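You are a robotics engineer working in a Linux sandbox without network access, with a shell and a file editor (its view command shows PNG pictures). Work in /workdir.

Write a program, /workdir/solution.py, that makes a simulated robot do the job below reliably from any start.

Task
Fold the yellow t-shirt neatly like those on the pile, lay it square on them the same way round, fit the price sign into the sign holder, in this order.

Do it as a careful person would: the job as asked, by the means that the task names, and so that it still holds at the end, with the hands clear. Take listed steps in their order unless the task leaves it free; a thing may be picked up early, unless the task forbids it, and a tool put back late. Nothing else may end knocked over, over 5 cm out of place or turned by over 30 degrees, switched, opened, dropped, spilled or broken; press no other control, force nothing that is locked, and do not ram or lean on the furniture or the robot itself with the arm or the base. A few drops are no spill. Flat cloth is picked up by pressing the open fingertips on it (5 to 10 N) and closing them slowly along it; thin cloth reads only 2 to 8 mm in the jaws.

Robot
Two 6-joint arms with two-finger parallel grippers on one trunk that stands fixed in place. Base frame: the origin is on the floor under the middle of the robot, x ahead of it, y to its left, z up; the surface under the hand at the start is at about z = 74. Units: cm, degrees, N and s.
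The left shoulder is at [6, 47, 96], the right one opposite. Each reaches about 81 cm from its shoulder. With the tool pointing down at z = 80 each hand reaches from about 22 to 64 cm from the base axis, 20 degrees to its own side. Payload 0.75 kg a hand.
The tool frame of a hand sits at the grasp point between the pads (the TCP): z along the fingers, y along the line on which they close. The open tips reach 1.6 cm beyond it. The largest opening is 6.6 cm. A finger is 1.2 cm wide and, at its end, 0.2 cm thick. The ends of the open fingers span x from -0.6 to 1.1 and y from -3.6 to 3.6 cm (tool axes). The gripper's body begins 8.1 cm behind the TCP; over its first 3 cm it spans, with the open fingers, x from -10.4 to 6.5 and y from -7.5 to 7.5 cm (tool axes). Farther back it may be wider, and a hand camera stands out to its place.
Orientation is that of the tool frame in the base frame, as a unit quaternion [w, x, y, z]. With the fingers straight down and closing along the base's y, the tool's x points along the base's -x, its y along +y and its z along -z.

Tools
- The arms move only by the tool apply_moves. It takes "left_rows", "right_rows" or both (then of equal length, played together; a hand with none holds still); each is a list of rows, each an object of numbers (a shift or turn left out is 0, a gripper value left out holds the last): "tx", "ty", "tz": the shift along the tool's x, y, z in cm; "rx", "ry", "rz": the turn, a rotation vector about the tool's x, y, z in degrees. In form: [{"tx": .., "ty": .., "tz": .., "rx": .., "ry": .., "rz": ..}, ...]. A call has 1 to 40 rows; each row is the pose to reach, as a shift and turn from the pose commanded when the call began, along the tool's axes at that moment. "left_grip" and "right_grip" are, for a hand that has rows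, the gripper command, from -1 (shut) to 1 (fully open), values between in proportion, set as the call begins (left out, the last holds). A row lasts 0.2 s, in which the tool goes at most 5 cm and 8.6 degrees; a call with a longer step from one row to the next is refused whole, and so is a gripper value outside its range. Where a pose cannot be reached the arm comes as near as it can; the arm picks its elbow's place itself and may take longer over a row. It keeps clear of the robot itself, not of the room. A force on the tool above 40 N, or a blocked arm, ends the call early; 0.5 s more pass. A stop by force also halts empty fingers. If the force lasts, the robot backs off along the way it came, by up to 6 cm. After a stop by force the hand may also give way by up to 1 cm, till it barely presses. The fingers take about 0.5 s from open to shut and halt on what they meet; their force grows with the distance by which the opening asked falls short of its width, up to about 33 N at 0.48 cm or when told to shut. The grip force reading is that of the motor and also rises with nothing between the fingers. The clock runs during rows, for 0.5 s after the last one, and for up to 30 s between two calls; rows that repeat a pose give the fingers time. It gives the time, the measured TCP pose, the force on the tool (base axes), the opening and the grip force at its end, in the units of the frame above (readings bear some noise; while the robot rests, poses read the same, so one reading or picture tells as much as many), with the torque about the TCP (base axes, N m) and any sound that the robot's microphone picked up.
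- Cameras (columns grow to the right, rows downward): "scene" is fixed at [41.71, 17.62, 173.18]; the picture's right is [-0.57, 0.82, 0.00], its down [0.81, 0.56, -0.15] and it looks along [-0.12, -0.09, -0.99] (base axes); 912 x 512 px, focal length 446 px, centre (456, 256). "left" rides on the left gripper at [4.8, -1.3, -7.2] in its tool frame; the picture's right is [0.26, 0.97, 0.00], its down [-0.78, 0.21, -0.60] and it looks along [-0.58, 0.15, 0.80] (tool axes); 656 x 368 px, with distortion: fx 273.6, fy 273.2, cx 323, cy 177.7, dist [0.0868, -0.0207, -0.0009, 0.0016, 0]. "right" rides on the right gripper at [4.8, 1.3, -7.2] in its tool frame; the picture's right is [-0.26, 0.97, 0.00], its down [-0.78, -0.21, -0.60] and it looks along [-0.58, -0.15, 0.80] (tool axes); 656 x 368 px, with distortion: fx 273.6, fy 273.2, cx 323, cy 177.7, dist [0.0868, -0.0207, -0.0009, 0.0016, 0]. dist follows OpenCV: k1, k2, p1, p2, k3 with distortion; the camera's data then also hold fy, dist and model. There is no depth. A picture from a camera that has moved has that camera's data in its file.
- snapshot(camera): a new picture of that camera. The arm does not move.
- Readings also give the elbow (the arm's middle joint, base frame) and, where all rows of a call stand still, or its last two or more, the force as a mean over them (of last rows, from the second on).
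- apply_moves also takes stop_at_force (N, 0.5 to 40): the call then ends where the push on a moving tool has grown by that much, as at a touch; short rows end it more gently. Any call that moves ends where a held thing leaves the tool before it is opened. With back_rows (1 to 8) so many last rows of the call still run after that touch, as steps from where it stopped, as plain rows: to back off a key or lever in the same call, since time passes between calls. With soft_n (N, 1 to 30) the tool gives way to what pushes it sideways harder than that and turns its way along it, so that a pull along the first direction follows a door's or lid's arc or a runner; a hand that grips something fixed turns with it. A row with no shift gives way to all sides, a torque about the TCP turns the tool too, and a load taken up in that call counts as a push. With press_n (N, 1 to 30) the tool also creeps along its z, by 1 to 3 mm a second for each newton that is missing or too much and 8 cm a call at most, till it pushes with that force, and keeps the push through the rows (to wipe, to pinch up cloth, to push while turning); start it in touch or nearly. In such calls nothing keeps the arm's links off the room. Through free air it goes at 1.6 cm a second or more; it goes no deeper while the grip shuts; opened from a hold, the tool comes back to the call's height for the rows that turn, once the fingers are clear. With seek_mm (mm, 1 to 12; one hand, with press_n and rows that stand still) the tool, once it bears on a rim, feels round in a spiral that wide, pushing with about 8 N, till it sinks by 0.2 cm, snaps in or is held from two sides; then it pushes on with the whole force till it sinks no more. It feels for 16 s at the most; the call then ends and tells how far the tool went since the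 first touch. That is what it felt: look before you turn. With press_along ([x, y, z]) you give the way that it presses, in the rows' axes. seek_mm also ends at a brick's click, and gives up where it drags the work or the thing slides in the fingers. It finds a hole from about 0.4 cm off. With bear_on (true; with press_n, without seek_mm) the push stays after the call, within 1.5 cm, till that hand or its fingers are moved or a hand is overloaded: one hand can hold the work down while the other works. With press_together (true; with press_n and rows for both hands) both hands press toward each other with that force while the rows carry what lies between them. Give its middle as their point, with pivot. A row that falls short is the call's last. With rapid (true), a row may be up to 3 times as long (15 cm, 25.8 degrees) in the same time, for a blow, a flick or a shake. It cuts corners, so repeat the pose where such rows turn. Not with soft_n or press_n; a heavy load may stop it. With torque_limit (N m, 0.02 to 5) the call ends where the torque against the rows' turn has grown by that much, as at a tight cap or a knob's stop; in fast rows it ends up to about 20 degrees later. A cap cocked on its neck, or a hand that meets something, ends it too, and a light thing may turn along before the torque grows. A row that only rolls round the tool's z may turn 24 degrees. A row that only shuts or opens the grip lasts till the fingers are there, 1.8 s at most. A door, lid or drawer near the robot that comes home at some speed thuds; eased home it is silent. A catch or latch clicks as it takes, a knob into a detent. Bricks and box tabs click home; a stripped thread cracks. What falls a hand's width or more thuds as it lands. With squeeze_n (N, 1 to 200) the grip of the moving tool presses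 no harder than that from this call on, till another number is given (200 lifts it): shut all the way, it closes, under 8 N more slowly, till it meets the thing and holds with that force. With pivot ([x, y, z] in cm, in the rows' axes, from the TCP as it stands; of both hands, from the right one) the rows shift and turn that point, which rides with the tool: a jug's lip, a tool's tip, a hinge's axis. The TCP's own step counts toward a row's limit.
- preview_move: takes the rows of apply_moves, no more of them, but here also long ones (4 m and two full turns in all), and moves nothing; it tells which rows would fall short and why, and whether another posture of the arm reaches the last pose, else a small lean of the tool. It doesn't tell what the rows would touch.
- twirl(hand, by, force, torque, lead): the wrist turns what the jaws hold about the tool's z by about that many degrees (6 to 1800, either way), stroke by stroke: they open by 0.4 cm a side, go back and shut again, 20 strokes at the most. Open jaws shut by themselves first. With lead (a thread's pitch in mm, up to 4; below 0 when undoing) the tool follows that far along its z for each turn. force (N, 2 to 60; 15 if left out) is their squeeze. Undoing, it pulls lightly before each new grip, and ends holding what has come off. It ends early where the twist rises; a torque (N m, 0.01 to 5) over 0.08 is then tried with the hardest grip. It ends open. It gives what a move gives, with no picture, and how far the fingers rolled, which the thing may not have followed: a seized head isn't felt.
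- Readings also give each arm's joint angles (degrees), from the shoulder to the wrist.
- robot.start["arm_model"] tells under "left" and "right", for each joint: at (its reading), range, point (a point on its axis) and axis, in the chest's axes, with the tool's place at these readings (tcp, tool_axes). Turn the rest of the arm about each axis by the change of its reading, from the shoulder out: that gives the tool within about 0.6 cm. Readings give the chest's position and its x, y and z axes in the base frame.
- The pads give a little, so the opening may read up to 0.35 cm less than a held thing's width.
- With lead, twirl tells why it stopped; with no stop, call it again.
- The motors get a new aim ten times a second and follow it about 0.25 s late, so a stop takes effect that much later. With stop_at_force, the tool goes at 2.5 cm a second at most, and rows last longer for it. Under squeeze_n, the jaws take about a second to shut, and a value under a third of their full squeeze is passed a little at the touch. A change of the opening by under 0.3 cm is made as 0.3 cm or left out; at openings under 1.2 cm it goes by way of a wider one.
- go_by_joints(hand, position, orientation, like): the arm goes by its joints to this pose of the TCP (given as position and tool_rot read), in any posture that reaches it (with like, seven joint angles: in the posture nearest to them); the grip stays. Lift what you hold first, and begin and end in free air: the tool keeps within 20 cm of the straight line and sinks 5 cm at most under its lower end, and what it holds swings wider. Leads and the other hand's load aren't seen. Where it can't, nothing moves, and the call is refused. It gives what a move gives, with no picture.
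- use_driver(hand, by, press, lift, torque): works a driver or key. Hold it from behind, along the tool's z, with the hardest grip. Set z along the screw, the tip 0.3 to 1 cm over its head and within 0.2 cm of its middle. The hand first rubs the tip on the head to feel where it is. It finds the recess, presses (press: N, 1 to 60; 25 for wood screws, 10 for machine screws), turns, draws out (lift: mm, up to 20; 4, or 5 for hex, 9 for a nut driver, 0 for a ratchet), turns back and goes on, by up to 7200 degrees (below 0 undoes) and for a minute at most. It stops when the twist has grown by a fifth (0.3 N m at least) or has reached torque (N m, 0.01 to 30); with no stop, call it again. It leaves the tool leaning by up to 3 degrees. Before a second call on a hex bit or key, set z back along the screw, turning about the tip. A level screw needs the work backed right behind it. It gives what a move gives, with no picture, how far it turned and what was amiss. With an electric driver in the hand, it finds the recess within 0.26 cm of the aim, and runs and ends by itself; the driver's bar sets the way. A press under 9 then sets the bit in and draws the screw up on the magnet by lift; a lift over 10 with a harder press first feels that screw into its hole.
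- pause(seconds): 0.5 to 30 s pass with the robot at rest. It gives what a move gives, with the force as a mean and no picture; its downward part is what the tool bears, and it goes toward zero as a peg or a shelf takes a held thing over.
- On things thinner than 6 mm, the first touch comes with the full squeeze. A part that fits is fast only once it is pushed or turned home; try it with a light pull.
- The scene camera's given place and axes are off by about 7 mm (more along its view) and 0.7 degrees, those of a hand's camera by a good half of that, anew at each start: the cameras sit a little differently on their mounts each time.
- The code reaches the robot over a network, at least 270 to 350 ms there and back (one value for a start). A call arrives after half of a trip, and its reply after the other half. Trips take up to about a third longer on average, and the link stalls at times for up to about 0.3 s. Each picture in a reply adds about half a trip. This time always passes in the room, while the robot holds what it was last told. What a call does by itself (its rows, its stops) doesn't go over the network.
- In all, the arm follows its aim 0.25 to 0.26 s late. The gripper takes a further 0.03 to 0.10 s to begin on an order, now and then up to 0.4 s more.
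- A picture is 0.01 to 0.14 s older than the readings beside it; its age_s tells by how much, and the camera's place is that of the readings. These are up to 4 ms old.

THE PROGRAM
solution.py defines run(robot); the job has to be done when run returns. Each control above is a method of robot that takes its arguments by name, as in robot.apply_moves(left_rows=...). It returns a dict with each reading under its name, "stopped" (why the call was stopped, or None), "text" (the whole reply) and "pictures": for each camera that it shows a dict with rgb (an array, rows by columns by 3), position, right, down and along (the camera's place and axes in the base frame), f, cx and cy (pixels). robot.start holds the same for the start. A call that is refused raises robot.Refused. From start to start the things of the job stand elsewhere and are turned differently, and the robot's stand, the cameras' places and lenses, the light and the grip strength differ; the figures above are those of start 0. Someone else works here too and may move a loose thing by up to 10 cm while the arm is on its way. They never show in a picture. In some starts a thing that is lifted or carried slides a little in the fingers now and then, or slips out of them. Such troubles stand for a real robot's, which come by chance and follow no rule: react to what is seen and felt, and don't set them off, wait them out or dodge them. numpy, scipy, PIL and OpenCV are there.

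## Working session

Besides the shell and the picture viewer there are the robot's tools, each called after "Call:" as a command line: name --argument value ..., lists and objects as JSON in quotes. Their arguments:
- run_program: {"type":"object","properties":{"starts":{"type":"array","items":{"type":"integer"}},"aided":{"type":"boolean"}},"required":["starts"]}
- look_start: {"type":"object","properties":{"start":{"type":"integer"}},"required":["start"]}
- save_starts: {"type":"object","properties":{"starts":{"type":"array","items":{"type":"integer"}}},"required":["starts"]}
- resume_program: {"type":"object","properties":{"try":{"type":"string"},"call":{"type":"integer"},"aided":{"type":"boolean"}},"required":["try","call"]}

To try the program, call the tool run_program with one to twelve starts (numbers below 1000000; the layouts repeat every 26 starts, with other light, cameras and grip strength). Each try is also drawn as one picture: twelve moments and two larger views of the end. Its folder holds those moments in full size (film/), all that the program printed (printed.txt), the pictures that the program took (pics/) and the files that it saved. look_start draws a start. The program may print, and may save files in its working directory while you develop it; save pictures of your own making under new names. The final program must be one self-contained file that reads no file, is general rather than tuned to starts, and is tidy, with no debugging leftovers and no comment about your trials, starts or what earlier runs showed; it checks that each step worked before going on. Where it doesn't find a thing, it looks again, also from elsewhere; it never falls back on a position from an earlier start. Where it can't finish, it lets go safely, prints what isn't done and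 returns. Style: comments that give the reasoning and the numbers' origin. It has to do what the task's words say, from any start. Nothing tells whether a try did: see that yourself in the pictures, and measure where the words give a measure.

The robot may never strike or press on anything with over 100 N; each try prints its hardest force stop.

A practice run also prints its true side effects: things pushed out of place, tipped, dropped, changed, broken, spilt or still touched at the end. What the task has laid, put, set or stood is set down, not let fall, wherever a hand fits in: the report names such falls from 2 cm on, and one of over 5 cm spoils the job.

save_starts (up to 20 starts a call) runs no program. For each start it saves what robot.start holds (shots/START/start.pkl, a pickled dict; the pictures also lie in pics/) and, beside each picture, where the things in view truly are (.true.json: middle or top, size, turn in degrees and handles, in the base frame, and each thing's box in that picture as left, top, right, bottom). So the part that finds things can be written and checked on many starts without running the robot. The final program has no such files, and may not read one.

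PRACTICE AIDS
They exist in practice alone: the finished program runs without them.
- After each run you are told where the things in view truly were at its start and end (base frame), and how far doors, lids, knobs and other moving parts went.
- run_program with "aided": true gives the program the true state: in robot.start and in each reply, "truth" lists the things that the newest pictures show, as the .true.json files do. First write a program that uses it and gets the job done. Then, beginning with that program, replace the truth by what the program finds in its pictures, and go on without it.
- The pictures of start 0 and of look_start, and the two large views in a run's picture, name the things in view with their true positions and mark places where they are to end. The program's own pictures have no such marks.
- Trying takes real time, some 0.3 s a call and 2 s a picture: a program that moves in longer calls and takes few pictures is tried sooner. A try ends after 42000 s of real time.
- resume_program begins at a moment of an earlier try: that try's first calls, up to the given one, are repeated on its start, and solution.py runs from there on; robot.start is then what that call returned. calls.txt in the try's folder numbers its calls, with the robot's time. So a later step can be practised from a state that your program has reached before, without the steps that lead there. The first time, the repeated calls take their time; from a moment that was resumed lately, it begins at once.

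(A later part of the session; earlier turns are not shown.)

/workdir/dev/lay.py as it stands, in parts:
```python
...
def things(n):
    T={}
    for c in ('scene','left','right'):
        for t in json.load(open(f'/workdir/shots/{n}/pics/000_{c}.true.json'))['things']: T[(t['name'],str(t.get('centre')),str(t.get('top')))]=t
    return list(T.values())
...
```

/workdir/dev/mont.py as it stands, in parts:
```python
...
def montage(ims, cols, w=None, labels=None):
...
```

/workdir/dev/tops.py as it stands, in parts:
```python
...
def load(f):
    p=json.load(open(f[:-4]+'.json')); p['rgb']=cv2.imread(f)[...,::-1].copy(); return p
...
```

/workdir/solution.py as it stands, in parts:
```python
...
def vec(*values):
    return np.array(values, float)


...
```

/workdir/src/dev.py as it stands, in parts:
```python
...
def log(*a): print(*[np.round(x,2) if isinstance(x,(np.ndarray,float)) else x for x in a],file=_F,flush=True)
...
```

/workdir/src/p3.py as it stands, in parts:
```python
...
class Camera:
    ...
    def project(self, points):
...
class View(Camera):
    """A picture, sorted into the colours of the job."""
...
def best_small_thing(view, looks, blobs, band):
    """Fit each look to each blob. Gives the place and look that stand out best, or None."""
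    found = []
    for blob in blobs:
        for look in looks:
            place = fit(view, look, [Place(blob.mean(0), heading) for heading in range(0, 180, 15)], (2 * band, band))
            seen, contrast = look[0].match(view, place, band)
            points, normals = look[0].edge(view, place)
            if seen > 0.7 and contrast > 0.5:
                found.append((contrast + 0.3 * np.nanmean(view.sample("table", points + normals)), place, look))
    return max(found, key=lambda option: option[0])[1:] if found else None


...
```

```bash
cd /workdir; cat dev/lib2.py dev/plan.py dev/e11.py
```

```text
import numpy as np, cv2, time, pickle
from scipy.spatial.transform import Rotation as Rot
TABLE=74.0
SH={'left':np.array([6,47,96.]),'right':np.array([6,-47,96.])}
UP=np.array([0,0,1.]); A=lambda *a:np.array(a,float)
def unit(v):
    v=np.asarray(v,float); return v/np.linalg.norm(v)
def hdir(deg): return np.array([np.cos(np.radians(deg)),np.sin(np.radians(deg)),0])
def ang(v): return np.degrees(np.arctan2(v[1],v[0]))
def v3(p,z): return np.array([p[0],p[1],z],float)
def wrap(a): return (a+180)%360-180
def qrot(q): return Rot.from_quat([q[1],q[2],q[3],q[0]])
def frame(z,y):
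    z=unit(z); y=np.asarray(y,float); y=unit(y-z*(y@z)); return Rot.from_matrix(np.stack([np.cross(y,z),y,z],1))
def aim(heading,tilt=0,roll=0):
    t=np.radians(tilt)
    return frame(hdir(heading)*np.sin(t)-UP*np.cos(t),hdir(heading+90))*Rot.from_euler('z',roll,degrees=True)
def bearing(h,p): return ang(np.asarray(p,float)[:2]-SH[h][:2])
def posture(h,p,R):
    """(reach margin cm, wrist bend deg, forearm roll deg)"""
    z=R.apply([0,0,1.]); d=np.asarray(p,float)-20*z-SH[h]; r=np.hypot(d[0],d[1]); D=np.linalg.norm(d)
    m=60.59-D
    if np.degrees(np.arctan2(d[2],r))<8.75: m=30-np.hypot(r-30.23,d[2]-4.65)
    Dc=min(D,60.58); el=np.arctan2(d[2],r)+np.arccos(np.clip((30.59**2+Dc**2-900)/(61.18*Dc),-1,1))
    e=np.array([d[0]/r,d[1]/r,0]); f=unit(d-30.59*(e*np.cos(el)+UP*np.sin(el))); s=np.cross(UP,e); dn=np.cross(s,f)
    return m,np.degrees(np.arccos(np.clip(f@z,-1,1))),np.degrees(np.arctan2(z@s,z@dn))
def leaned(h,p,R,margin=1.2,lo=0):
    """R, tipped outward by the least angle that reaches p"""
    ax=hdir(bearing(h,p)-90); best=None
    for t in np.arange(lo,125,1.5):
        Q=Rot.from_rotvec(ax*np.radians(t))*R; m,q5,_=posture(h,p,Q)
        if q5>114: continue
        if m>=margin: return Q
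        if best is None or m>best[0]: best=(m,Q)
    return best[1]
def held(h,p,heading=None,lo=0):
    """pose at p, tool's back toward heading (None: radial), least lean"""
    return np.array(p,float),leaned(h,p,aim(bearing(h,p) if heading is None else heading),lo=lo)
def level(h,p,closing,margin=1.2,z=TABLE):
    """both tips at one height, jaws closing about along the given heading; -> R, heading"""
    p=v3(p,z+1.4); best=None
    for d in (0,10,-10,20,-20,30,-30,45,-45,60,-60,75,-75,90):
        hd=closing+d-90
        if abs(wrap(hd-bearing(h,p)))>90: hd+=180
        for t in np.arange(0,50,2.5):
            m,q5,_=posture(h,p,aim(hd,t))
            if m>=margin and q5>12: return aim(hd,t),hd
            if best is None or m>best[0]: best=(m,aim(hd,t),hd)
    return best[1:]
def slerp(R0,R1,f): return R0*Rot.from_rotvec((R0.inv()*R1).as_rotvec()*f)
def grip(w): return float(np.clip(w/3.3-1,-1,1))
class Bot:
    def __init__(s,robot):
        s.r=robot; s.last=robot.start; s.truth=robot.start.get('truth'); s.f=open('log.txt','w')
        s.cmd={h:s.pose(h) for h in SH}; s.n=0; s.t0=time.time(); s.pics=dict(robot.start.get('pictures',{}))
    def log(s,*a): print(*a,file=s.f,flush=True)
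    def pose(s,h): return np.array(s.last[h+'_position'],float),qrot(s.last[h+'_tool_rot'])
    def took(s,res,tag='',hands=SH):
        s.last=L=res; s.n+=1
        if res.get('truth'): s.truth=res['truth']
        extra=[l for l in res['text'].split('\n') if l and not l.startswith(('clock','left_','right_','chest')) and 'joints allow' not in l]
        s.log(f"[{s.n} {tag} t={L['clock']} w={time.time()-s.t0:.0f}]",
          ' | '.join(f"{h[0]} {np.round(L[h+'_position'],1)} e{np.round(s.pose(h)[0]-s.cmd[h][0],1)} Fz{L[h+'_ft_force'][2]} o{L[h+'_opening']} g{L[h+'_grip_force']} q{np.round(L[h+'_joint angles'][4:]).astype(int)}" for h in hands),extra or '')
        return res
    def path(s,paths,grips={},tag='',**kw):
        n=max(len(p) for p in paths.values())
        paths={h:list(p)+[p[-1]]*(n-len(p)) for h,p in paths.items()}
        for h,p in paths.items():
            m=min(posture(h,*q)[0] for q in p)
            if m<0: s.log('   REACH',tag,h,round(m,1))
        for i in range(0,n,40):
            a={}
            for h,p in paths.items():
                p0,R0=s.cmd[h]; rows=[]
                for q,R in p[i:i+40]:
                    t=R0.inv().apply(np.asarray(q,float)-p0); r=(R0.inv()*R).as_rotvec(degrees=True)
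                    rows.append(dict(zip(('tx','ty','tz','rx','ry','rz'),map(float,np.round([*t,*r],3)))))
                a[h+'_rows']=rows
                if h in grips: a[h+'_grip']=float(grips[h])
            res=s.r.apply_moves(**a,**kw)
            for h,p in paths.items(): s.cmd[h]=(np.array(p[i:i+40][-1][0],float),p[i:i+40][-1][1])
            s.took(res,tag,paths); cut=res['stopped'] or 'out of reach' in res['text']
            for h in paths:
                if cut or 'press_n' in kw: s.cmd[h]=s.pose(h)
            if cut: return False
        return True
    def rows(s,ways,step=4.8,turn=8.3,hold=0):
        def split(P,lean):
            out={h:[] for h in P}; cur=dict(s.cmd)
            for k in range(len(next(iter(P.values())))):
                n=max(1,int(np.ceil(max(max(np.linalg.norm(P[h][k][0]-cur[h][0])/step,np.degrees((cur[h][1].inv()*P[h][k][1]).magnitude())/turn) for h in P)-1e-6)))
                for h in P:
                    (p0,R0),(p,R)=cur[h],P[h][k]; cur[h]=P[h][k]
                    for j in range(1,n+1):
                        q=p0+(p-p0)*j/n; Q=slerp(R0,R,j/n)
                        out[h].append((q,leaned(h,q,Q,0.6) if lean and j<n and posture(h,q,Q)[0]<0.6 else Q))
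            return out
        return {h:o+[o[-1]]*hold for h,o in split(split(ways,True),False).items()}
    def move(s,ways,grips={},step=4.8,turn=8.3,hold=0,**kw):
        for _ in range(2):
            if s.path(s.rows(ways,step,turn,hold),grips,**kw): return True
            ways={h:w[-1:] for h,w in ways.items()}
        return False
    def go(s,h,*way,w=None,**kw): return s.move({h:list(way)},{} if w is None else {h:grip(w)},**kw)
    def jaws(s,ws,**kw): return s.path({h:[s.cmd[h]] for h in ws},{h:grip(w) for h,w in ws.items()},**{'tag':'jaws',**kw})
    def snap(s,c='scene'):
        res=s.r.snapshot(camera=c); s.n+=1
        if res.get('truth'): s.truth=res['truth']
        s.pics.update(res['pictures']); return res['pictures'][c]
    def thing(s,name): return [t for t in s.truth if t['name']==name]
    def shirt(s):
        t=s.thing('yellow t-shirt')
        if t: s.log('   SHIRT',t[0]['own_corners'],'neck',t[0]['neck'],'open',t[0]['lies_open'],'top',t[0]['top_z'])
        return t[0] if t else None
    def pinch(s,spots,width=4.0,z=TABLE,above=7,deep=0.9,over=2.5):
        """spots: hand -> (xy, closing heading)"""
        W={}; hd={}
        for h,(xy,closing) in spots.items():
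            R,hd[h]=level(h,xy,closing,z=z); t=R.apply([0,0,1.]); p=v3(xy,z)-1.6*t+UP*0.5*np.hypot(*t[:2])
            W[h]=[(p+UP*above,leaned(h,p+UP*above,R)),(p+UP*over,leaned(h,p+UP*over,R,.6)),(p-UP*deep,R)]
        s.move({h:w[:2] for h,w in W.items()},{h:grip(width) for h in W},tag='over')
        e={h:s.pose(h)[0]-s.cmd[h][0] for h in W}
        s.move({h:[(w[2][0]-e[h],w[2][1])] for h,w in W.items()},tag='down')
        for _ in range(2):
            soft=[h for h in W if (s.pose(h)[0]-s.cmd[h][0]-e[h])[2]<0.65]
            if soft: s.move({h:[(s.cmd[h][0]-UP*.6,s.cmd[h][1])] for h in soft},tag='deeper')
        s.jaws({h:0 for h in W},tag='shut')
        return hd
    def holding(s,hands=SH):
        if min(s.last[h+'_opening'] for h in hands)<.05: raise Exception('not holding')
    def carry(s,pts,hd,lo={},**kw):
        """pts: hand -> list of positions"""
        return s.move({h:[held(h,p,hd[h],lo.get(h,0)) for p in P] for h,P in pts.items()},**kw)
    def park(s,hands=SH,up=9):
        home={'left':(A(22,62,105),aim(30,10)),'right':(A(26,-22,105),aim(50,15))}
        s.move({h:[(s.cmd[h][0]+UP*up,leaned(h,s.cmd[h][0]+UP*up,s.cmd[h][1])),home[h]] for h in hands},tag='park')
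        s.snap(); return s.shirt()
def run(robot):
    b=Bot(robot)
    try: main(b)
    except Exception as e:
        import traceback; b.log(traceback.format_exc()); print('EXC',repr(e)[:200])
def gfold(b,src,dst,closing=None,width=4.0,apex=1.0,endz=2.0,tilt=30,z=TABLE,h='left'):
    src=np.asarray(src,float)[:2]; dst=np.asarray(dst,float)[:2]; d=np.linalg.norm(dst-src); e=v3((dst-src)/d,0)
    b.pinch({h:(src,ang(e) if closing is None else closing)},width,z=z); R=b.cmd[h][1]
    W=[]; n=2*max(2,int(d/4.4)); ax=np.cross(UP,e)
    for k in range(1,n+1):
        f=k/n; zz=apex*d/2*(1-abs(2*f-1)); zz=max(zz,endz) if f>.5 else zz
        Q=Rot.from_rotvec(ax*np.radians(tilt*np.clip(2*f-1,0,1)))*R
        tip=v3(src+(dst-src)*f,TABLE+zz); Q=leaned(h,tip,Q); W.append((tip-0.8*Q.apply([0,0,1.]),Q))
    b.go(h,*W,tag='fold')
    b.jaws({h:2.2})
    p=b.cmd[h][0]+e*1.5+UP*4; b.go(h,(p,leaned(h,p,b.cmd[h][1])))
CREASE=9.3; ALONG=17.5; HALF=21.5; PILE=78.2
def reach(z,tilt=None):
    """horizontal reach of the TCP at height z: at that tilt, or at the best one"""
    if tilt is None: return 30.23+np.sqrt(np.maximum(50.**2-(z-100.65)**2,0))
    t=np.radians(tilt); return 30.23+20*np.sin(t)+np.sqrt(np.maximum(900-(z+20*np.cos(t)-100.65)**2,0))
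def dist(h,P): return np.hypot(P[...,0]-SH[h][0],P[...,1]-SH[h][1])
class Room:
    def __init__(s,holder,sign,pile,pu):
        s.holder=v3(holder,0); s.sign=v3(sign,0); s.pile=v3(pile,0); s.pu=pu; s.edge=holder[0]-8; s.left=holder[1]+58
    def outside(s,P,c,a,half):
        d=P-c; return np.maximum(np.abs(d@hdir(a))-half[0],np.abs(d@hdir(a+90))-half[1])
    def to_pile(s,P): return s.outside(P,s.pile,s.pu,(11.45,9.45))
    def to_holder(s,P): return s.outside(P,s.holder,0,(2.3,4.3))
    def to_sign(s,P): return np.linalg.norm(P-s.sign,axis=-1)-2.7
    def height(s,P,m=0.):
        return np.where(s.to_sign(P)<m,79.,np.where(s.to_pile(P)<m,PILE,np.where(s.to_holder(P)<m,76.5,TABLE)))
    def ease(s,h,P):
        """cm of room to spare for a pinch at P (below 0: none)"""
        z=np.where(s.to_pile(P)<0,PILE,TABLE); d=dist(h,P); e=(P-v3(SH[h],0))/d[...,None]
        best=np.full(d.shape,-9.)
        for tilt in (0,20,30,40,45,50):
            t=np.radians(tilt); zt=z+1.6*np.cos(t)+.5*np.sin(t)
            m=reach(zt,tilt)+1.6*np.sin(t)-d-1.3
            for back in (8.1,11.1):
                C=P-e*((back+1.6)*np.sin(t)+6.5*np.cos(t)); low=zt+back*np.cos(t)-6.5*np.sin(t)
                m=np.where(low<s.height(C,2.5)+1,-9,m)
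            best=np.maximum(best,m)
        return np.minimum.reduce([best,np.abs(s.to_pile(P))-3.5,s.to_holder(P)-4.5,s.to_sign(P)-8,P[...,0]-s.edge-3.5,d-24])
    def short(s,far,side,along=ALONG):
        near='left' if far=='right' else 'right'; u=hdir(s.pu); l=hdir(s.pu+90)*side; N=s.pile-u*11.45
        return max(dist(h,N+u*a+l*t)-1-reach(z) for h,a in ((far,along+1),(near,2)) for t,z in ((CREASE,82.5),(-CREASE,97.5)))
GRID=np.stack([*np.meshgrid(np.arange(24,76,.5),np.arange(-20,50,.5),indexing='ij'),np.zeros((104,140))],-1).reshape(-1,3)
def plan_double(room,far,side):
    near='left' if far=='right' else 'right'; eb=room.ease(near,GRID); B=GRID[eb>0]; eb=eb[eb>0]; best=(1e9,)
    for a in range(-85,86,5):
        u=hdir(a); l=hdir(a+90); Ap=B+u*ALONG; F=B-l*side*CREASE
        m=np.minimum(eb,room.ease(far,Ap))
        for h,t in (('right',-14),('left',14)):
            Q=F+l*t; m=np.minimum.reduce([m,reach(room.height(Q,3)+5)-dist(h,Q),reach(98)-dist(h,Q+u*HALF)+2,Q[:,0]-room.edge+5,room.to_sign(Q)-10])
        O=np.stack([F+u*i+l*j for i in (0,7,14,21) for j in ((-15,-8,0,8,15) if i in(0,21) else (-23,-15,-8,0,8,15,23))])
        m=np.minimum.reduce([m,room.to_sign(O).min(0)-3,room.left-O[...,1].max(0)])
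        cost=-3*np.minimum(m,1.5)+100*(m<0)+6*(room.to_pile(O)<0).mean(0)+2*(room.to_holder(O).min(0)<2)+12*(O[...,0]<room.edge).mean(0)+abs(a-room.pu)/40+1.5*(room.to_pile(Ap)<0)+3*(room.to_pile(B)<0)
        k=cost.argmin()
        if cost[k]<best[0]: best=(cost[k],F[k],a,m[k])
    return best
def plan_flat(room):
    e=room.ease('right',GRID); ok=(e>0)&(room.to_pile(GRID)>0); Q=GRID[ok]; e=e[ok]; best=(1e9,)
    for a in range(-75,21,5):
        u=hdir(a); l=hdir(a+90); H=Q+l*14-u*20.3
        O=np.stack([H+u*i+l*j for i in (0,7,14,21) for j in (-15.5,-8,0,8,15.5)]); T=H+u*30-l*22.5
        m=np.minimum.reduce([e,room.to_pile(O).min(0)-1,room.to_holder(O).min(0)-1,room.left-O[...,1].max(0),reach(107)-1-dist('right',H-l*22.5),room.to_sign(T)-8,O[...,0].min(0)-room.edge+8,reach(82)-dist('left',H+u*30+l*22.5),room.ease('left',Q+l*28)])
        cost=-3*np.minimum(m,2)+100*(m<0)+.5*np.maximum(room.edge-O[...,0].min(0),0)+abs(a)/30
        k=cost.argmin()
        if cost[k]<best[0]: best=(cost[k],H[k],a,m[k])
    return best
def pinch(b,spots,width=4.0,above=7,force=6):
    """spots: hand -> (point on the surface, closing heading)"""
    W={}; hd={}
    for h,(p,closing) in spots.items():
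        R,hd[h]=level(h,p,closing,margin=1.,z=p[2]); t=R.apply([0,0,1.]); q=p-1.6*t+UP*0.5*np.hypot(*t[:2])
        W[h]=[(q+UP*k,leaned(h,q+UP*k,R,.6)) for k in (above,2.4,.7)]
    b.move({h:w[:2] for h,w in W.items()},{h:grip(width) for h in W},tag='over')
    e={h:b.pose(h)[0]-b.cmd[h][0] for h in W}
    b.move({h:[(w[2][0]-e[h]*A(1,1,0)-UP*.4,w[2][1])] for h,w in W.items()},step=.8,tag='down')
    for h in W:
        kw=dict(press_n=force,press_along=[float(x) for x in b.cmd[h][1].inv().apply(-UP)])
        b.path({h:[b.cmd[h]]*5},tag='press',**kw)
        b.path({h:[b.cmd[h]]},{h:-1},tag='shut',**kw)
    b.holding(W)
    return hd
def spread(b,room):
    hx,hy=room.holder[:2]
    t=b.shirt(); o=np.array(t['own_corners']); c=np.array(t['centre'])
    e=room.ease('right',GRID); k=(np.linalg.norm(GRID-A(hx+3,min(hy+24,16),0),axis=1)+100*(room.to_pile(GRID)<0)-5*np.minimum(e,2.5)).argmin(); T=GRID[k][:2]; a=ang(o[2]-c); b.log('T',T,e[k])
    p=v3(c,77); _,R=held('left',p)
    b.move({'right':[(A(26,-22,105),aim(50,15))],'left':[(p+UP*14,leaned('left',p+UP*14,R))]})
    b.go('left',(p,R),tag='in'); b.jaws({'left':1.4})
    q=v3(T-11.0*hdir(-100)[:2],77.5); RT=Rot.from_euler('z',-100-a,degrees=True)*aim(bearing('left',p),0)
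    b.go('left',(q,RT),tag='slide'); b.jaws({'left':4.3})
    t=b.park(['left'],14); o=np.array(t['own_corners']); c=np.array(t['centre'])
    pr=o[2][:2]-unit((o[2]-c)[:2])*0.8; d=unit((o[3]-c)[:2]); pl=o[3][:2]+d*0.2
    b.move({'right':[held('right',v3(pr,92))],'left':[held('left',v3(pl,92))]})
    pinch(b,{'right':(v3(pr,74.2),bearing('right',pr)+90),'left':(v3(pl,74.2),ang(d)+90)})
    hd={'left':None,'right':None}; S=22.3
    b.move({'right':[held('right',A(42,8,z),lo=15) for z in (84,92,99)],'left':[held('left',A(44,22,110),lo=20),held('left',A(43,19,125),lo=50),held('left',A(42,16,139),lo=84)]},hold=2,tag='hang'); b.holding()
    b.path({h:[(b.cmd[h][0]+A(dx,0,0),leaned(h,b.cmd[h][0]+A(dx,0,0),b.cmd[h][1])) for dx in (4,6,2,-3,-6,-2,3,6,2,0,0,0)] for h in SH},tag='shake',rapid=True)
    _,H,U,m=plan_flat(room); u=hdir(U); l=hdir(U+90); b.log('flat',H,U,m)
    def at(s,z): return H+u*s-l*S+UP*max(z,83),H+u*s+l*S+UP*z
    b.move({'right':[held('right',A(40,4,108),lo=15),held('right',at(2,116)[0],lo=15)],'left':[held('left',A(50,33,132),lo=66),held('left',at(2,115)[1],lo=20)]},hold=3,tag='level'); b.holding()
    P=[at(s,z) for s,z in [(0,109),(0,107.5),(6,104),(26,84),(29,81)]]
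    b.carry({'right':[p[0] for p in P],'left':[p[1] for p in P]},hd,lo={'right':15},step=3,tag='layfwd'); b.holding()
    b.jaws({h:4 for h in SH})
    return b.park(),U
def double(b,room,t,far,side):
    o=np.array(t['own_corners']); o[:,2]=0; l=unit(o[0]-o[1]); u=A(l[1],-l[0],0); w=np.linalg.norm(o[0]-o[1]); b.log('hem',w,ang(u))
    if w<27: raise Exception('hem short')
    Q=(o[0]+o[1])/2+u*20.3+UP*74.2; S=13.8; P={'right':Q-l*S,'left':Q+l*S}
    b.move({h:[held(h,v3(P[h],90))] for h in SH})
    hd=pinch(b,{h:(P[h],ang(u)) for h in SH},3.5); a0=ang(u)
    _,F,U,m=plan_double(room,far,side); u=hdir(U); l=hdir(U+90); b.log('double',F,U,m)
    def go(P,**kw):
        b.move({'right':[held('right',v3(c-hdir(k+90)*S,z),lo=15) for c,k,z in P],'left':[held('left',v3(c+hdir(k+90)*S,z),hd['left']+k-a0) for c,k,z in P]},**kw)
    z0=float(room.height(np.stack([F+l*S,F-l*S]),3).max()); z1=float(room.height(np.stack([F+u*20+l*j for j in(-9,0,9)])).mean())
    go([(Q+hdir(a0)*3,a0,88),(Q+hdir(a0)*6,a0,105)],step=3.5,tag='up')
    go([(F+u*22,U,z1+28)],step=3.5,hold=3,tag='over'); b.holding(); b.snap(); b.shirt()
    go([(F+u*22,U,z1+23.5),(F+u*2,U,z0+5.5),(F,U,z0+4)],step=2.5,tag='layback')
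    F=v3((b.pose('left')[0]+b.pose('right')[0])/2,0)
    b.jaws({h:3.5 for h in SH})
    return b.park(),F,U
def place(b,room,t,F,U,far,side):
    near='left' if far=='right' else 'right'; n=v3(t['neck'],0); u=hdir(U); l=hdir(U+90); b.log('neck',(n-F)@u,(n-F)@l,'hem',[np.round([(v3(c,0)-F)@u,(v3(c,0)-F)@l],1) for c in t['own_corners']])
    P={near:F+l*side*CREASE+u*1.5,far:F+u*ALONG+l*((n-F)@l+side*CREASE)}
    P={h:v3(p,float(room.height(p))+.4) for h,p in P.items()}
    b.move({h:[held(h,v3(P[h],92))] for h in SH})
    pinch(b,{h:(P[h],U+bearing(h,room.pile)+90-room.pu) for h in SH},4)
    span=np.linalg.norm((P[far]-P[near])[:2]); u1=hdir(room.pu); l1=hdir(room.pu+90)*side; N=room.pile-u1*9.7; B=v3(P[near],0)
    def pose(h,p,k):
        hd=bearing(h,p); s=1 if h=='right' else -1
        if h==far and s*wrap(hd-k)<40:
            for d in (40,35,30,25,20):
                q=held(h,p,k+s*d,lo=15)
                if s*wrap(hd-k)<d and posture(h,*q)[0]>.5 and 0: return q
        return held(h,p,lo=15)
    def go(W,**kw): return b.move({near:[pose(near,v3(c,z),k) for c,k,z in W],far:[pose(far,v3(c+hdir(k)*span,z),k) for c,k,z in W]},**kw)
    a0=ang(P[far]-P[near]); a=room.pu
    go([(B-l*side*1,a0,86),(B-l*side*5,a0,100),(B-l*side*2,(a0+a)/2,117)],step=3.5,tag='up'); b.holding()
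    go([(N+l1*5,a,117)],step=3,hold=4,tag='over'); b.holding(); b.snap(); b.shirt()
    go([(N+l1*5.5,a,PILE+34.5),(N+l1*1,a,PILE+30.5),(N-l1*10.5,a,PILE+19.5)],step=2.5,tag='lay1'); b.snap(); b.shirt()
    go([(N+l1*7,a,PILE+5),(N+l1*9.5,a,PILE+4)],step=2.5,tag='lay2')
    b.jaws({h:2.5 for h in SH}); b.park()
def main(b):
    pile=max(b.thing('folded yellow t-shirt'),key=lambda t:t['centre'][2])
    room=Room(b.thing('sign holder')[0]['top'],b.thing('price sign')[0]['centre'],pile['centre'],pile['yaw']+90)
    far,side=min((('left',-1),('right',-1),('right',1)),key=lambda k:room.short(*k)+(k[1]>0)*2); b.log(far,side,room.short(far,side))
    t,U=spread(b,room); t,F,U=double(b,room,t,far,side); place(b,room,t,F,U,far,side)
```

```bash
cd /workdir; cat dev/v10.py dev/e15.py dev/mock.py dev/lay.py dev/tops.py dev/rows.py dev/plantest.py dev/shift3.py
```

```text
from v4 import *; from lay import things; import time
from plantest import EYE
fm=lambda p:'-' if p is None else '%5.1f %5.1f %4.0f'%(*p.origin[:2],p.heading)
def one(name,p,T):
    t=time.time(); v=View(p); g=lambda s:[t for t in T if t['name']==s]; H=find_holder(v); out=name
    if H is None: print(out,'no holder'); return
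    off=H.origin-at(g('sign holder')[0]['top'],0); out+=' H'+fm(Place(off,H.heading-90)); S=find_sign(v,H)
    if S and g('price sign'): s=g('price sign')[0]; out+=' | S'+fm(Place(S[0].origin-off-at(s['centre'],0),nearest_turn(S[0].heading-s['yaw'],0)))+' %s/%d'%(S[1],s['tilt'])
    else: out+=' | S %s %s'%(S and fm(S[0]),[t['centre'] for t in g('price sign')])
    if S: out+=' c%.2f'%(SIGN_LOOK if S[1] else FALLEN_SIGN_LOOK)[0].match(v,S[0],.35)[1]
    P=None
    if P and g('folded yellow t-shirt'): s=max(g('folded yellow t-shirt'),key=lambda t:t['centre'][2]); out+=' | P'+fm(Place(P.origin-off-at(s['centre'],0),P.heading-s['yaw']-90))
    
    if P: out+=' %.2f %.2f'%PILE_LOOK[0].match(v,P,1)
    print(out,flush=True)
for n in (4,12,18,0,9,2):
    S,M=data(n); S=[s for s in S if s['camera']=='scene']; fs=sorted(glob.glob(f'/workdir/runs/022_start{n}/pics/*_scene.png'))[1:]
    for i in (0,-1): one('r%2d'%n,load(fs[i]),sum(S[i]['truth'].values(),[]))
for n in range(46): one('%2d'%n,load(f'/workdir/shots/{n}/pics/000_scene.png'),things(n))
def main(robot):
    b=Arms(robot); snap=lambda c:robot.snapshot(camera=c)['pictures'][c]; rng=np.random.default_rng(1)
    b.park(); v=View(snap('scene')); H=vec(*TRUTH['sign holder'][0]['top'])
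    for i in range(14):
        W={}
        for h,k in (('left',1),('right',-1)):
            for _ in range(500):
                z=rng.choice([89,92,100,110]); p=at(H,z)+vec(rng.uniform(0,28),14+k*rng.uniform(9,18),0); t=rng.uniform(52,70 if z<92 else 90)
                R=aim(bearing(h,p)+rng.choice([0,0,-25,25]),t); sp,bd=posture(h,p,R)
                if sp>3 and bd>12 and v.sees(np.array([p+vec(x,y,0) for x in(-4,4) for y in (-4,4)])).all() and distance(h,p)>42: break
            W[h]=(p,R)
        if i==0:
            for h in HANDS: b.approach(h,radial(h,at(W[h][0],100),40))
        b.move({h:[W[h]] for h in HANDS},{h:0 for h in HANDS},hold=3,step=3.5); snap('scene')
    b.park()
    def settle(h,p,R,n=2):
        b.go(h,(p,R),step=2)
        for _ in range(n): b.go(h,(b.aimed[h][0]+(p-b.pose(h)[0])*.8,R),hold=1)
    for h in ('right','left'):
        sg=TRUTH['price sign'][0]; c=vec(*sg['centre']); R=aim(nearest_turn(sg['yaw'],bearing(h,c)),10)
        b.approach(h,radial(h,at(c,96))); b.go(h,leaned(h,at(c,88),R),jaws=6); settle(h,at(c,78.3),R); b.set_jaws({h:0}); snap(h)
        if b.opening(h)<.8: log('missed'); b.park([h]); continue
        z0=b.pose(h)[0][2]; b.go(h,leaned(h,at(c,92),R))
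        for i in range(24):
            for _ in range(500):
                p=at(H,rng.choice([85,86,88,100,112]))+vec(rng.uniform(-4,34),rng.uniform(-14,30),0)
                if p[2]<92 and p[1]>H[1]+8 and p[0]>H[0]+2: continue
                Q=aim(bearing(h,p)+rng.choice([0,0,-45,45]),rng.uniform(0,65)); sp,bd=posture(h,p,Q)
                if sp>2 and 12<bd<105 and distance(h,p)>35: break
            q=b.aimed[h][0]
            b.go(h,leaned(h,at(q,max(q[2],94)),b.aimed[h][1]),leaned(h,at(p,max(p[2],94)),Q),(p,Q),hold=2); snap(h)
        p=at(H,z0)+vec(-1,13,0); R=aim(bearing(h,p)+30,10)
        b.go(h,leaned(h,at(b.aimed[h][0],96),b.aimed[h][1]),leaned(h,at(p,94),R)); R=leaned(h,p+UP*3,R)[1] if h=='left' else R
        settle(h,p+UP*2,R,1); b.play({h:[b.aimed[h]]*6},**b.pressing(h,3)); b.set_jaws({h:5}); b.go(h,leaned(h,b.aimed[h][0]+UP*7,R)); snap(h); b.park([h]); snap('scene')
"""kinematic dry run of solution.py: catches code errors and over-long rows"""
import sys,os,json,pickle,runpy,copy,numpy as np
from scipy.spatial.transform import Rotation as Rot
class Refused(Exception): pass
class Mock:
    Refused=Refused
    def __init__(s,n):
        s.start=pickle.load(open(f'/workdir/shots/{n}/start.pkl','rb')); T={}
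        for c in ('scene','left','right'):
            for t in json.load(open(f'/workdir/shots/{n}/pics/000_{c}.true.json'))['things']: T[(t['name'],str(t.get('centre')))]=t
        s.start['truth']=list(T.values()); s.st={k:v for k,v in s.start.items() if k not in('pictures','arm_model')}; s.st['text']=''
    def apply_moves(s,**k):
        st=s.st=dict(s.st); f=3 if k.get('rapid') else 1; L=set()
        for h in('left','right'):
            if h+'_rows' not in k: continue
            rows=k[h+'_rows']; assert 1<=len(rows)<=40; L.add(len(rows))
            q=st[h+'_tool_rot']; R=Rot.from_quat([*q[1:],q[0]]); t0=np.zeros(3); r0=Rot.identity()
            for r in rows:
                t=np.array([r.get(a,0) for a in('tx','ty','tz')]); rr=Rot.from_rotvec([r.get(a,0) for a in('rx','ry','rz')],degrees=True)
                assert np.linalg.norm(t-t0)<=5*f+1e-3,('step',h,t-t0); assert np.degrees((r0.inv()*rr).magnitude())<=8.6*f+1e-3,('turn',h,np.degrees((r0.inv()*rr).magnitude()))
                t0,r0=t,rr
            st[h+'_position']=np.round(np.array(st[h+'_position'])+R.apply(t0),2).tolist(); q=(R*r0).as_quat(); st[h+'_tool_rot']=[q[3],*q[:3]]
            if h+'_grip' in k: assert -1<=k[h+'_grip']<=1; st[h+'_opening']=round(max(.3,(k[h+'_grip']+1)*3.3),2)
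        assert len(L)==1; st['clock']=round(st['clock']+L.pop()*.2+.9,1)
        return dict(st,pictures={})
    def snapshot(s,camera): return dict(s.st,pictures={camera:s.start['pictures'][camera]})
    def go_by_joints(s,hand,position,orientation,like):
        s.st=dict(s.st); s.st[hand+'_position']=position; s.st[hand+'_tool_rot']=orientation; return dict(s.st,pictures={})
    def pause(s,seconds): return dict(s.st,pictures={})
if __name__=='__main__':
    os.makedirs('/tmp/mock',exist_ok=True); os.chdir('/tmp/mock')
    for n in sys.argv[1:]:
        m=Mock(int(n)); runpy.run_path('/workdir/solution.py')['run'](m)
        print(n,'ok',m.st['clock'],[l.strip() for l in open('log.txt') if 'REACH' in l or 'Error' in l] if os.path.exists('log.txt') else '')
import json,numpy as np
def things(n):
    T={}
    for c in ('scene','left','right'):
        for t in json.load(open(f'/workdir/shots/{n}/pics/000_{c}.true.json'))['things']: T[(t['name'],str(t.get('centre')),str(t.get('top')))]=t
    return list(T.values())
if __name__=='__main__':
  for n in range(26):
    T=things(n); g=lambda s:[t for t in T if t['name']==s]
    if not g('folded yellow t-shirt'): print(n,'no pile in view',g('sign holder')[:1]); continue
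    p=max(g('folded yellow t-shirt'),key=lambda t:t['centre'][2]); h=g('sign holder'); s=g('price sign'); y=g('yellow t-shirt')[0]
    a=np.radians(p['yaw']+90); u=np.array([np.cos(a),np.sin(a)]); l=np.array([-u[1],u[0]]); c=np.array(p['centre'][:2])
    d=lambda q,sh:np.linalg.norm(q-[6,sh])
    C=lambda i,j:c+u*11.45*i+l*9.45*j
    o=np.array(y['own_corners']); 
    print(n,'H',h[0]['top'][:2] if h else None,'S',s[0]['centre'][:2] if s else None,'P',c,round(p['yaw']+90),'heap',y['centre'][:2],round(np.degrees(np.arctan2(*(o[2]-o[3])[1::-1]))),
      'L:nl%.0f fl%.0f c%.0f R:nr%.0f fr%.0f c%.0f'%(d(C(-1,1),47),d(C(1,1),47),d(c,47),d(C(-1,-1),-47),d(C(1,-1),-47),d(c,-47)),'leftedge %.0f'%max(C(1,1)[1],C(-1,1)[1]))
  print(things(0))
"""tops.py runprefix "[idx]" scale [x0 x1 y0 y1] [cols]: rectified scene pictures of runs -> view/a.jpg (one column per run)"""
import sys,glob,json,re; sys.path.insert(0,'/workdir/dev')
from mont import *; from geo import *
def load(f):
    p=json.load(open(f[:-4]+'.json')); p['rgb']=cv2.imread(f)[...,::-1].copy(); return p
if __name__=='__main__':
    sel=eval(sys.argv[2]); s=float(sys.argv[3]); x0,x1,y0,y1=map(float,sys.argv[4:8]) if len(sys.argv)>7 else (18,72,-8,62)
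    L=[]
    for r in sorted(glob.glob(f'/workdir/runs/{sys.argv[1]}*')):
        fs=sorted(glob.glob(r+'/pics/*_scene.png'))
        for i in sel:
            if -len(fs)<=i<len(fs): L.append((grid(top(load(fs[i]),75,x0,x1,y0,y1,s),x1,y1,s)[...,::-1],r.split('_')[-1][5:]+':%d'%i))
            else: L.append((np.zeros((4,4,3),np.uint8),''))
    n=int(sys.argv[8]) if len(sys.argv)>8 else max(1,int(1750/((y1-y0)*s))//len(sel))*len(sel)
    cv2.imwrite('/workdir/view/a.jpg',montage([a for a,_ in L],min(n,len(L)),None,[b for _,b in L]))
"""rows.py run "starts" "[idx]" scale x0 x1 y0 y1 -> view/a.jpg, one row per start"""
import sys,glob; sys.path.insert(0,'/workdir/dev')
from tops import *
run=sys.argv[1]; sel=eval(sys.argv[3]); s=float(sys.argv[4]); x0,x1,y0,y1=map(float,sys.argv[5:9]); L=[]
for n in sys.argv[2].split():
    fs=sorted(glob.glob(f'/workdir/runs/{run}_start{n}/pics/*_scene.png'))
    for i in sel:
        L.append((grid(top(load(fs[i]),76,x0,x1,y0,y1,s),x1,y1,s)[...,::-1],n+':%d'%i) if -len(fs)<=i<len(fs) else (np.zeros((4,4,3),np.uint8),''))
cv2.imwrite('/workdir/view/a.jpg',montage([a for a,_ in L],int(sys.argv[9]) if len(sys.argv)>9 else len(sel),None,[b for _,b in L]))
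import sys; sys.path.insert(0,'/workdir/dev')
exec(open('/workdir/dev/lib2.py').read()); exec(open('/workdir/dev/plan.py').read())
from lay import things
EYE={12:((62,-4),19,(42.5,-20.5)),15:((68,7),-20,(52,-11.2)),23:((66,-11),4,(47,-19)),25:((63,-2),25,(46,-17.5))}
def room(n):
    T=things(n); g=lambda s:[t for t in T if t['name']==s]
    if n in EYE: c,a,sg=EYE[n]
    else:
        p=max(g('folded yellow t-shirt'),key=lambda t:t['centre'][2]); c=p['centre']; a=p['yaw']+90; sg=g('price sign')[0]['centre']
    return Room(g('sign holder')[0]['top'],sg,c,a)
if __name__=='__main__':
  for n in range(26):
    r=room(n); f=plan_flat(r); out='%2d flat %5.1f %s %3d m%.1f |'%(n,f[0],np.round(f[1][:2]),f[2],f[3])
    for far,side in (('left',-1),('right',-1),('right',1),('left',1)):
        sh=r.short(far,side)
        if sh<5:
            d=plan_double(r,far,side); out+=' %s%+d short %.1f cost %.1f %s u%d |'%(far[0],side,sh,d[0],np.round(d[1][:2]),d[2])
    print(out)
import sys; sys.path.insert(0,'/workdir/dev')
from plantest import *
import copy
def short(c,a,far,side):
    near='left' if far=='right' else 'right'; u=hdir(a); l=hdir(a+90)*side; N=c-u*11.2
    return max(dist(h,N+u*k+l*t)+0.4-reach(z) for h,k in ((far,17.8),(near,1.8)) for t,z in ((9.3,82.5),(-10,97.5),(5,116)))
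def clear(r):
    C=np.array([r.pile+hdir(r.pu)*11.45*i+hdir(r.pu+90)*9.45*j for i in(-1,1) for j in (-1,1)])
    H=np.array([r.holder+A(2.15*i,4.05*j,0) for i in(-1,1) for j in (-1,0,1)])
    return min(r.to_holder(C).min(),r.to_pile(H).min(),r.to_pile(r.sign)-3,C[:,1].min()-(r.holder[1]-18)+1)
for n in range(26):
    r=room(n); f=plan_flat(r); out='F%5.1f U%3d '%(f[0],f[2])+'%2d H%s P%s %3d'%(n,r.holder[:2],np.round(r.pile[:2]),r.pu)
    for far,side in (("left",-1),("right",-1)):
        best=(99,)
        for dx in np.arange(-16,3,1.):
          for dy in np.arange(-14,19,1.):
                if np.hypot(dx,dy)>best[0]: continue
                q=copy.copy(r); q.pile=r.pile+A(dx,dy,0); c=np.hypot(dx,dy)
                if c<best[0] and short(q.pile,q.pu,far,side)<0 and (c==0 or clear(q)>.7): best=(c,dx,dy,0,q)
        if best[0]<99:
            d=plan_double(best[4],far,side); f=plan_flat(best[4]); out+=' F%5.1f U%3d'%(f[0],f[2]); out+=' | %s%+d (%3d,%3d) D%5.1f u%3d a%3d'%(far[0],side,*best[1:3],d[0],d[2],abs(bearing(far,best[4].pile+hdir(r.pu)*6.5+hdir(r.pu+90)*side*9)-r.pu))
        else: out+=' | none'+' '*26
    print(out)
```

```bash
cd /workdir
sed -i 's/if seen > 0.7 and contrast > 0.5:/if seen > 0.7 and contrast > 0.3:/' src/p3.py; cat dev/v4.py | head -30; cd dev; timeout 500 python3 v10.py
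```

```text
import sys,glob,pickle; sys.path.insert(0,'/workdir/dev')
from tops import load,montage
for f in ('p1','p2','p3'): exec(open(f'/workdir/src/{f}.py').read())
np.set_printoptions(precision=2,suppress=True,linewidth=200)
def axes(M,q):
    P=np.array(M['point'])+vec(0,0,96); A=np.array(M['axis'],float)
    for i in range(7):
        R=Rot.from_rotvec(A[i]*(q[i]-M['at'][i]),degrees=True); P[i+1:]=P[i]+R.apply(P[i+1:]-P[i]) if i<6 else P[i+1:]; A[i+1:]=R.apply(A[i+1:]) if i<6 else A[i+1:]
    k=[0,1,3,4,5,6]; return P[k],A[k]
def pose(s,h):
    w,x,y,z=s[h+'_tool_rot']; return np.array(s[h+'_position']),Rot.from_quat([x,y,z,w])
def data(n):
    S=pickle.load(open(f'/workdir/runs/022_start{n}/snaps.pkl','rb')); M=pickle.load(open(f'/workdir/shots/{n}/start.pkl','rb'))['arm_model']; return S,M
if __name__=='__main__':
  for n in (4,12,18,0,9,2):
    S,M=data(n)
    for h in HANDS:
        D=[s for s in S if s['camera']==h and .8<s[h+'_opening']<1.5 and 'price sign' in s['truth']]
        if len(D)<8: print(n,h,len(D)); continue
        print(n,h,len(D),[tuple(np.round(pose(s,h)[1].inv().apply(vec(*s['truth']['price sign'][0]['centre'])-pose(s,h)[0]),1).tolist()) for s in D][:12])
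r 4 H -0.4   0.3    0 | S  0.1   0.0    0 True/0 c0.60
r 4 H -0.5   0.3    0 | S -0.1  -0.0   90 False/90 c0.66
r12 H  0.5  -1.2   -1 | S  0.2   0.3    2 True/0 c0.68
r12 H  0.5  -1.3   -1 | S -0.1   0.3    0 True/0 c0.57
r18 H -1.2  -0.6   -0 | S  0.3   0.1    1 True/0 c0.57
r18 H -1.2  -0.6   -0 | S  0.2  -0.2   89 False/90 c0.83
r 0 H -0.5   1.3   -1 | S -0.1   0.2    0 True/0 c0.50
r 0 H -0.5   1.3   -1 | S  0.1   0.2   90 False/90 c0.67
r 9 H  0.1  -0.7   -2 | S -0.1   0.1   -0 True/0 c0.83
r 9 H  0.1  -0.7   -2 | S  0.1  -0.2    0 False/90 c0.68
r 2 H -0.7  -1.1   -2 | S 29.0  84.3    3 True/0 c0.43
r 2 H -0.7  -1.1   -2 | S  6.0  74.5  -54 True/0 c0.41
 0 H -0.5   1.3   -1 | S -0.1   0.2   -0 True/0 c0.51
 1 H  0.2   3.3   -3 | S -5.5  11.5   29 True/0 c0.39
 2 H -0.7  -1.1   -2 | S 29.0  84.3    3 True/0 c0.43
 3 H  0.0   0.5    0 | S  0.0   0.0   -0 True/0 c0.54
 4 H -0.4   0.3    2 | S  0.1   0.1    0 True/0 c0.60
 5 H -2.0   1.5    0 | S -0.0  -0.0   -0 True/0 c0.72
 6 H  1.4   1.4   -0 | S  0.0   0.2    1 True/0 c0.48
 7 H -0.6  -0.5   -1 | S 35.1  76.6   90 False/0 c0.36
 8 H -0.5   1.2   -0 | S -0.1   0.0    1 True/0 c0.57
 9 H  0.1  -0.7   -1 | S 35.1  74.6   41 True/0 c0.36
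10 H -1.3   0.8   -0 | S -0.1   0.2    2 True/0 c0.52
11 H -0.1  -0.5   -1 | S -0.7   0.6   17 True/0 c0.37
12 H  0.5  -1.2   -1 | S  0.2   0.3    2 True/0 c0.70
13 H -0.4   0.3   -0 | S -0.0   0.2    1 True/0 c0.54
14 H -0.1  -1.1    0 | S -0.1  -0.3    0 True/0 c0.68
15 H  0.7  -0.0    0 | S  0.1   0.0    0 True/0 c0.56
16 H -0.3   0.4   -1 | S 19.3   5.8   -6 False/0 c0.31
17 H -1.3   0.3   -0 | S  0.0   0.2    1 True/0 c0.57
18 H -1.2  -0.6   -0 | S  0.3   0.1    1 True/0 c0.59
19 H -0.4   2.0   -2 | S 36.3  66.9  -47 False/0 c0.30
20 H  1.4  -0.8   -1 | S  0.1  -0.2   -2 True/0 c0.52
21 H -0.1  -0.0   -0 | S -0.0   0.5    3 True/0 c0.69
22 H  0.8  -0.3    1 | S 35.7  86.9   64 True/0 c0.41
23 H  0.9  -0.7    1 | S -0.1   0.1   -0 True/0 c0.47
24 H -1.9  -0.2   -1 | S -0.1   0.2   -1 True/0 c0.38
25 H -0.2   0.7    0 | S  0.0   0.2    1 True/0 c0.58
26 H -1.9   0.9    0 | S -0.1   0.2   -0 True/0 c0.47
27 H  0.2  -0.7   -0 | S -0.1   0.5    8 True/0 c0.44
28 H  1.4  -0.5   -0 | S  0.1   0.0    1 True/0 c0.71
29 H -0.5   0.6   -0 | S  0.1   0.1   -1 True/0 c0.62
30 H  1.6  -0.4    1 | S  0.1   0.4    1 True/0 c0.57
31 H -0.2   0.4   -0 | S -0.2   0.2    4 True/0 c0.59
32 H  0.1  -0.7    0 | S  0.1  -0.0    1 True/0 c0.43
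33 H -0.9  -0.6   -1 | S  0.1   0.4    5 True/0 c0.51
34 H -0.2   0.0   -1 | S -0.4   0.3    9 True/0 c0.43
35 no holder
36 H -0.4   0.8   -0 | S  3.6   9.8   12 True/0 c0.35
37 H  0.2   0.2   -0 | S -1.1  -0.3   32 True/0 c0.36
38 H -0.0  -2.3   -2 | S -0.1   0.0    1 True/0 c0.58
39 H  1.2   0.2   -0 | S  0.1   0.2   -0 True/0 c0.45
40 H  0.2  -1.3   -1 | S 18.0  58.4  -65 True/0 c0.36
41 H -0.5  -0.5   -0 | S -0.4   0.0   -1 True/0 c0.57
42 H -0.4  -0.6   -0 | S 33.4  80.7   52 True/0 c0.43
43 H  0.3   0.2   -1 | S -0.1   0.1   -1 True/0 c0.63
44 H -0.3  -2.4   -0 | S  0.2   0.1    2 True/0 c0.69
45 H 17.4  77.8   52 | S 17.6 -12.9  -29 False/0 c0.33
```

```bash
cd /workdir/dev; cat > v12.py <<'E'
from v4 import *; from lay import things
L=[];N=[]
for name,f,n in [('r2',sorted(glob.glob('/workdir/runs/022_start2/pics/*_scene.png'))[1],2)]+[(str(n),f'/workdir/shots/{n}/pics/000_scene.png',n) for n in (7,19,22,24,36,37,40,42)]:
    p=load(f); v=View(p); T=things(n); s=[t for t in T if t['name']=='price sign']
    if not s: continue
    u=v.project(vec(*s[0]['centre'])).astype(int); 
    pad=lambda a:cv2.copyMakeBorder(a,60,60,60,60,cv2.BORDER_CONSTANT)[u[1]+15:u[1]+105,u[0]+15:u[0]+105]
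    a=pad(p['rgb'])[...,::-1]; m=cv2.cvtColor((pad(v.maps['sign'].astype(np.float32))*255).astype(np.uint8),cv2.COLOR_GRAY2BGR)
    if a.shape[:2]!=(90,90): continue
    L+= [cv2.resize(np.hstack([a,m]),None,fx=3,fy=3,interpolation=cv2.INTER_NEAREST)]; N.append(name)
cv2.imwrite('/workdir/view/a.jpg',montage(L,3,None,N))
E
python3 v12.py
```

```text
(no output)
```

View /workdir/view/a.jpg

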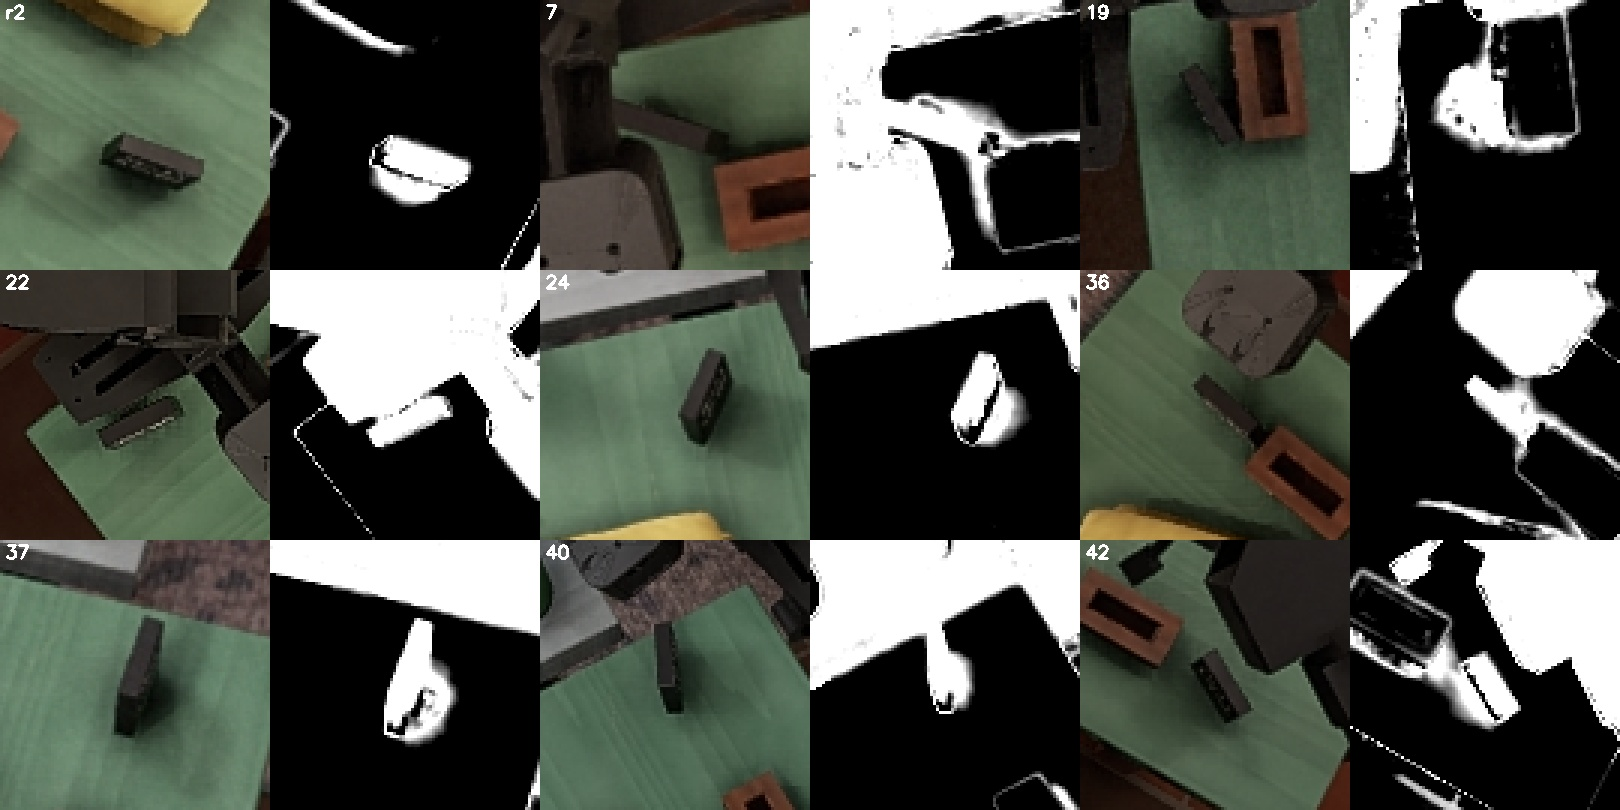

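```bash
cd /workdir/dev; cat > v13.py <<'E'
from v4 import *; from lay import things
def ratios(p):
    rgb = cv2.GaussianBlur(p["rgb"].astype(np.float32), (0, 0), 0.7)
    r, g, b = np.moveaxis(np.log(rgb + 4), -1, 0)
    R = np.stack([r - g, b - g, g], -1)
    greenish = (r - g < -0.1) & (b - g < -0.05) & (rgb[..., 1] > 50)
    t=np.median(R[greenish], axis=0); return R-t,t
L=[];N=[]
for name,f,n in [('r2',sorted(glob.glob('/workdir/runs/022_start2/pics/*_scene.png'))[1],2)]+[(str(n),f'/workdir/shots/{n}/pics/000_scene.png',n) for n in (7,19,24,36,37,40,42)]:
    p=load(f); v=View(p); T=things(n); s=[t for t in T if t['name']=='price sign']
    u=v.project(vec(*s[0]['centre'])).astype(int); R,t=ratios(p); print(name,t)
    pad=lambda a:cv2.copyMakeBorder(a,60,60,60,60,cv2.BORDER_CONSTANT)[u[1]+25:u[1]+95,u[0]+25:u[0]+95]
    a=pad(p['rgb'])[...,::-1]; cm=lambda x,lo,hi:cv2.applyColorMap((np.clip((pad(x.astype(np.float32))-lo)/(hi-lo),0,1)*255).astype(np.uint8),cv2.COLORMAP_JET)
    L+= [cv2.resize(np.hstack([a,cm(R[...,0],-.1,.5),cm(R[...,1],-.3,.4),cm(R[...,2],-2,0)]),None,fx=3,fy=3,interpolation=cv2.INTER_NEAREST)]; N.append(name)
cv2.imwrite('/workdir/view/a.jpg',montage(L,2,None,N))
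E
python3 v13.py
```

```text
r2 [-0.19 -0.26  4.9 ]
7 [-0.14 -0.28  4.8 ]
19 [-0.19 -0.24  4.64]
24 [-0.19 -0.21  4.89]
36 [-0.15 -0.29  4.61]
37 [-0.21 -0.19  5.04]
40 [-0.24 -0.21  4.76]
42 [-0.17 -0.24  4.69]
```

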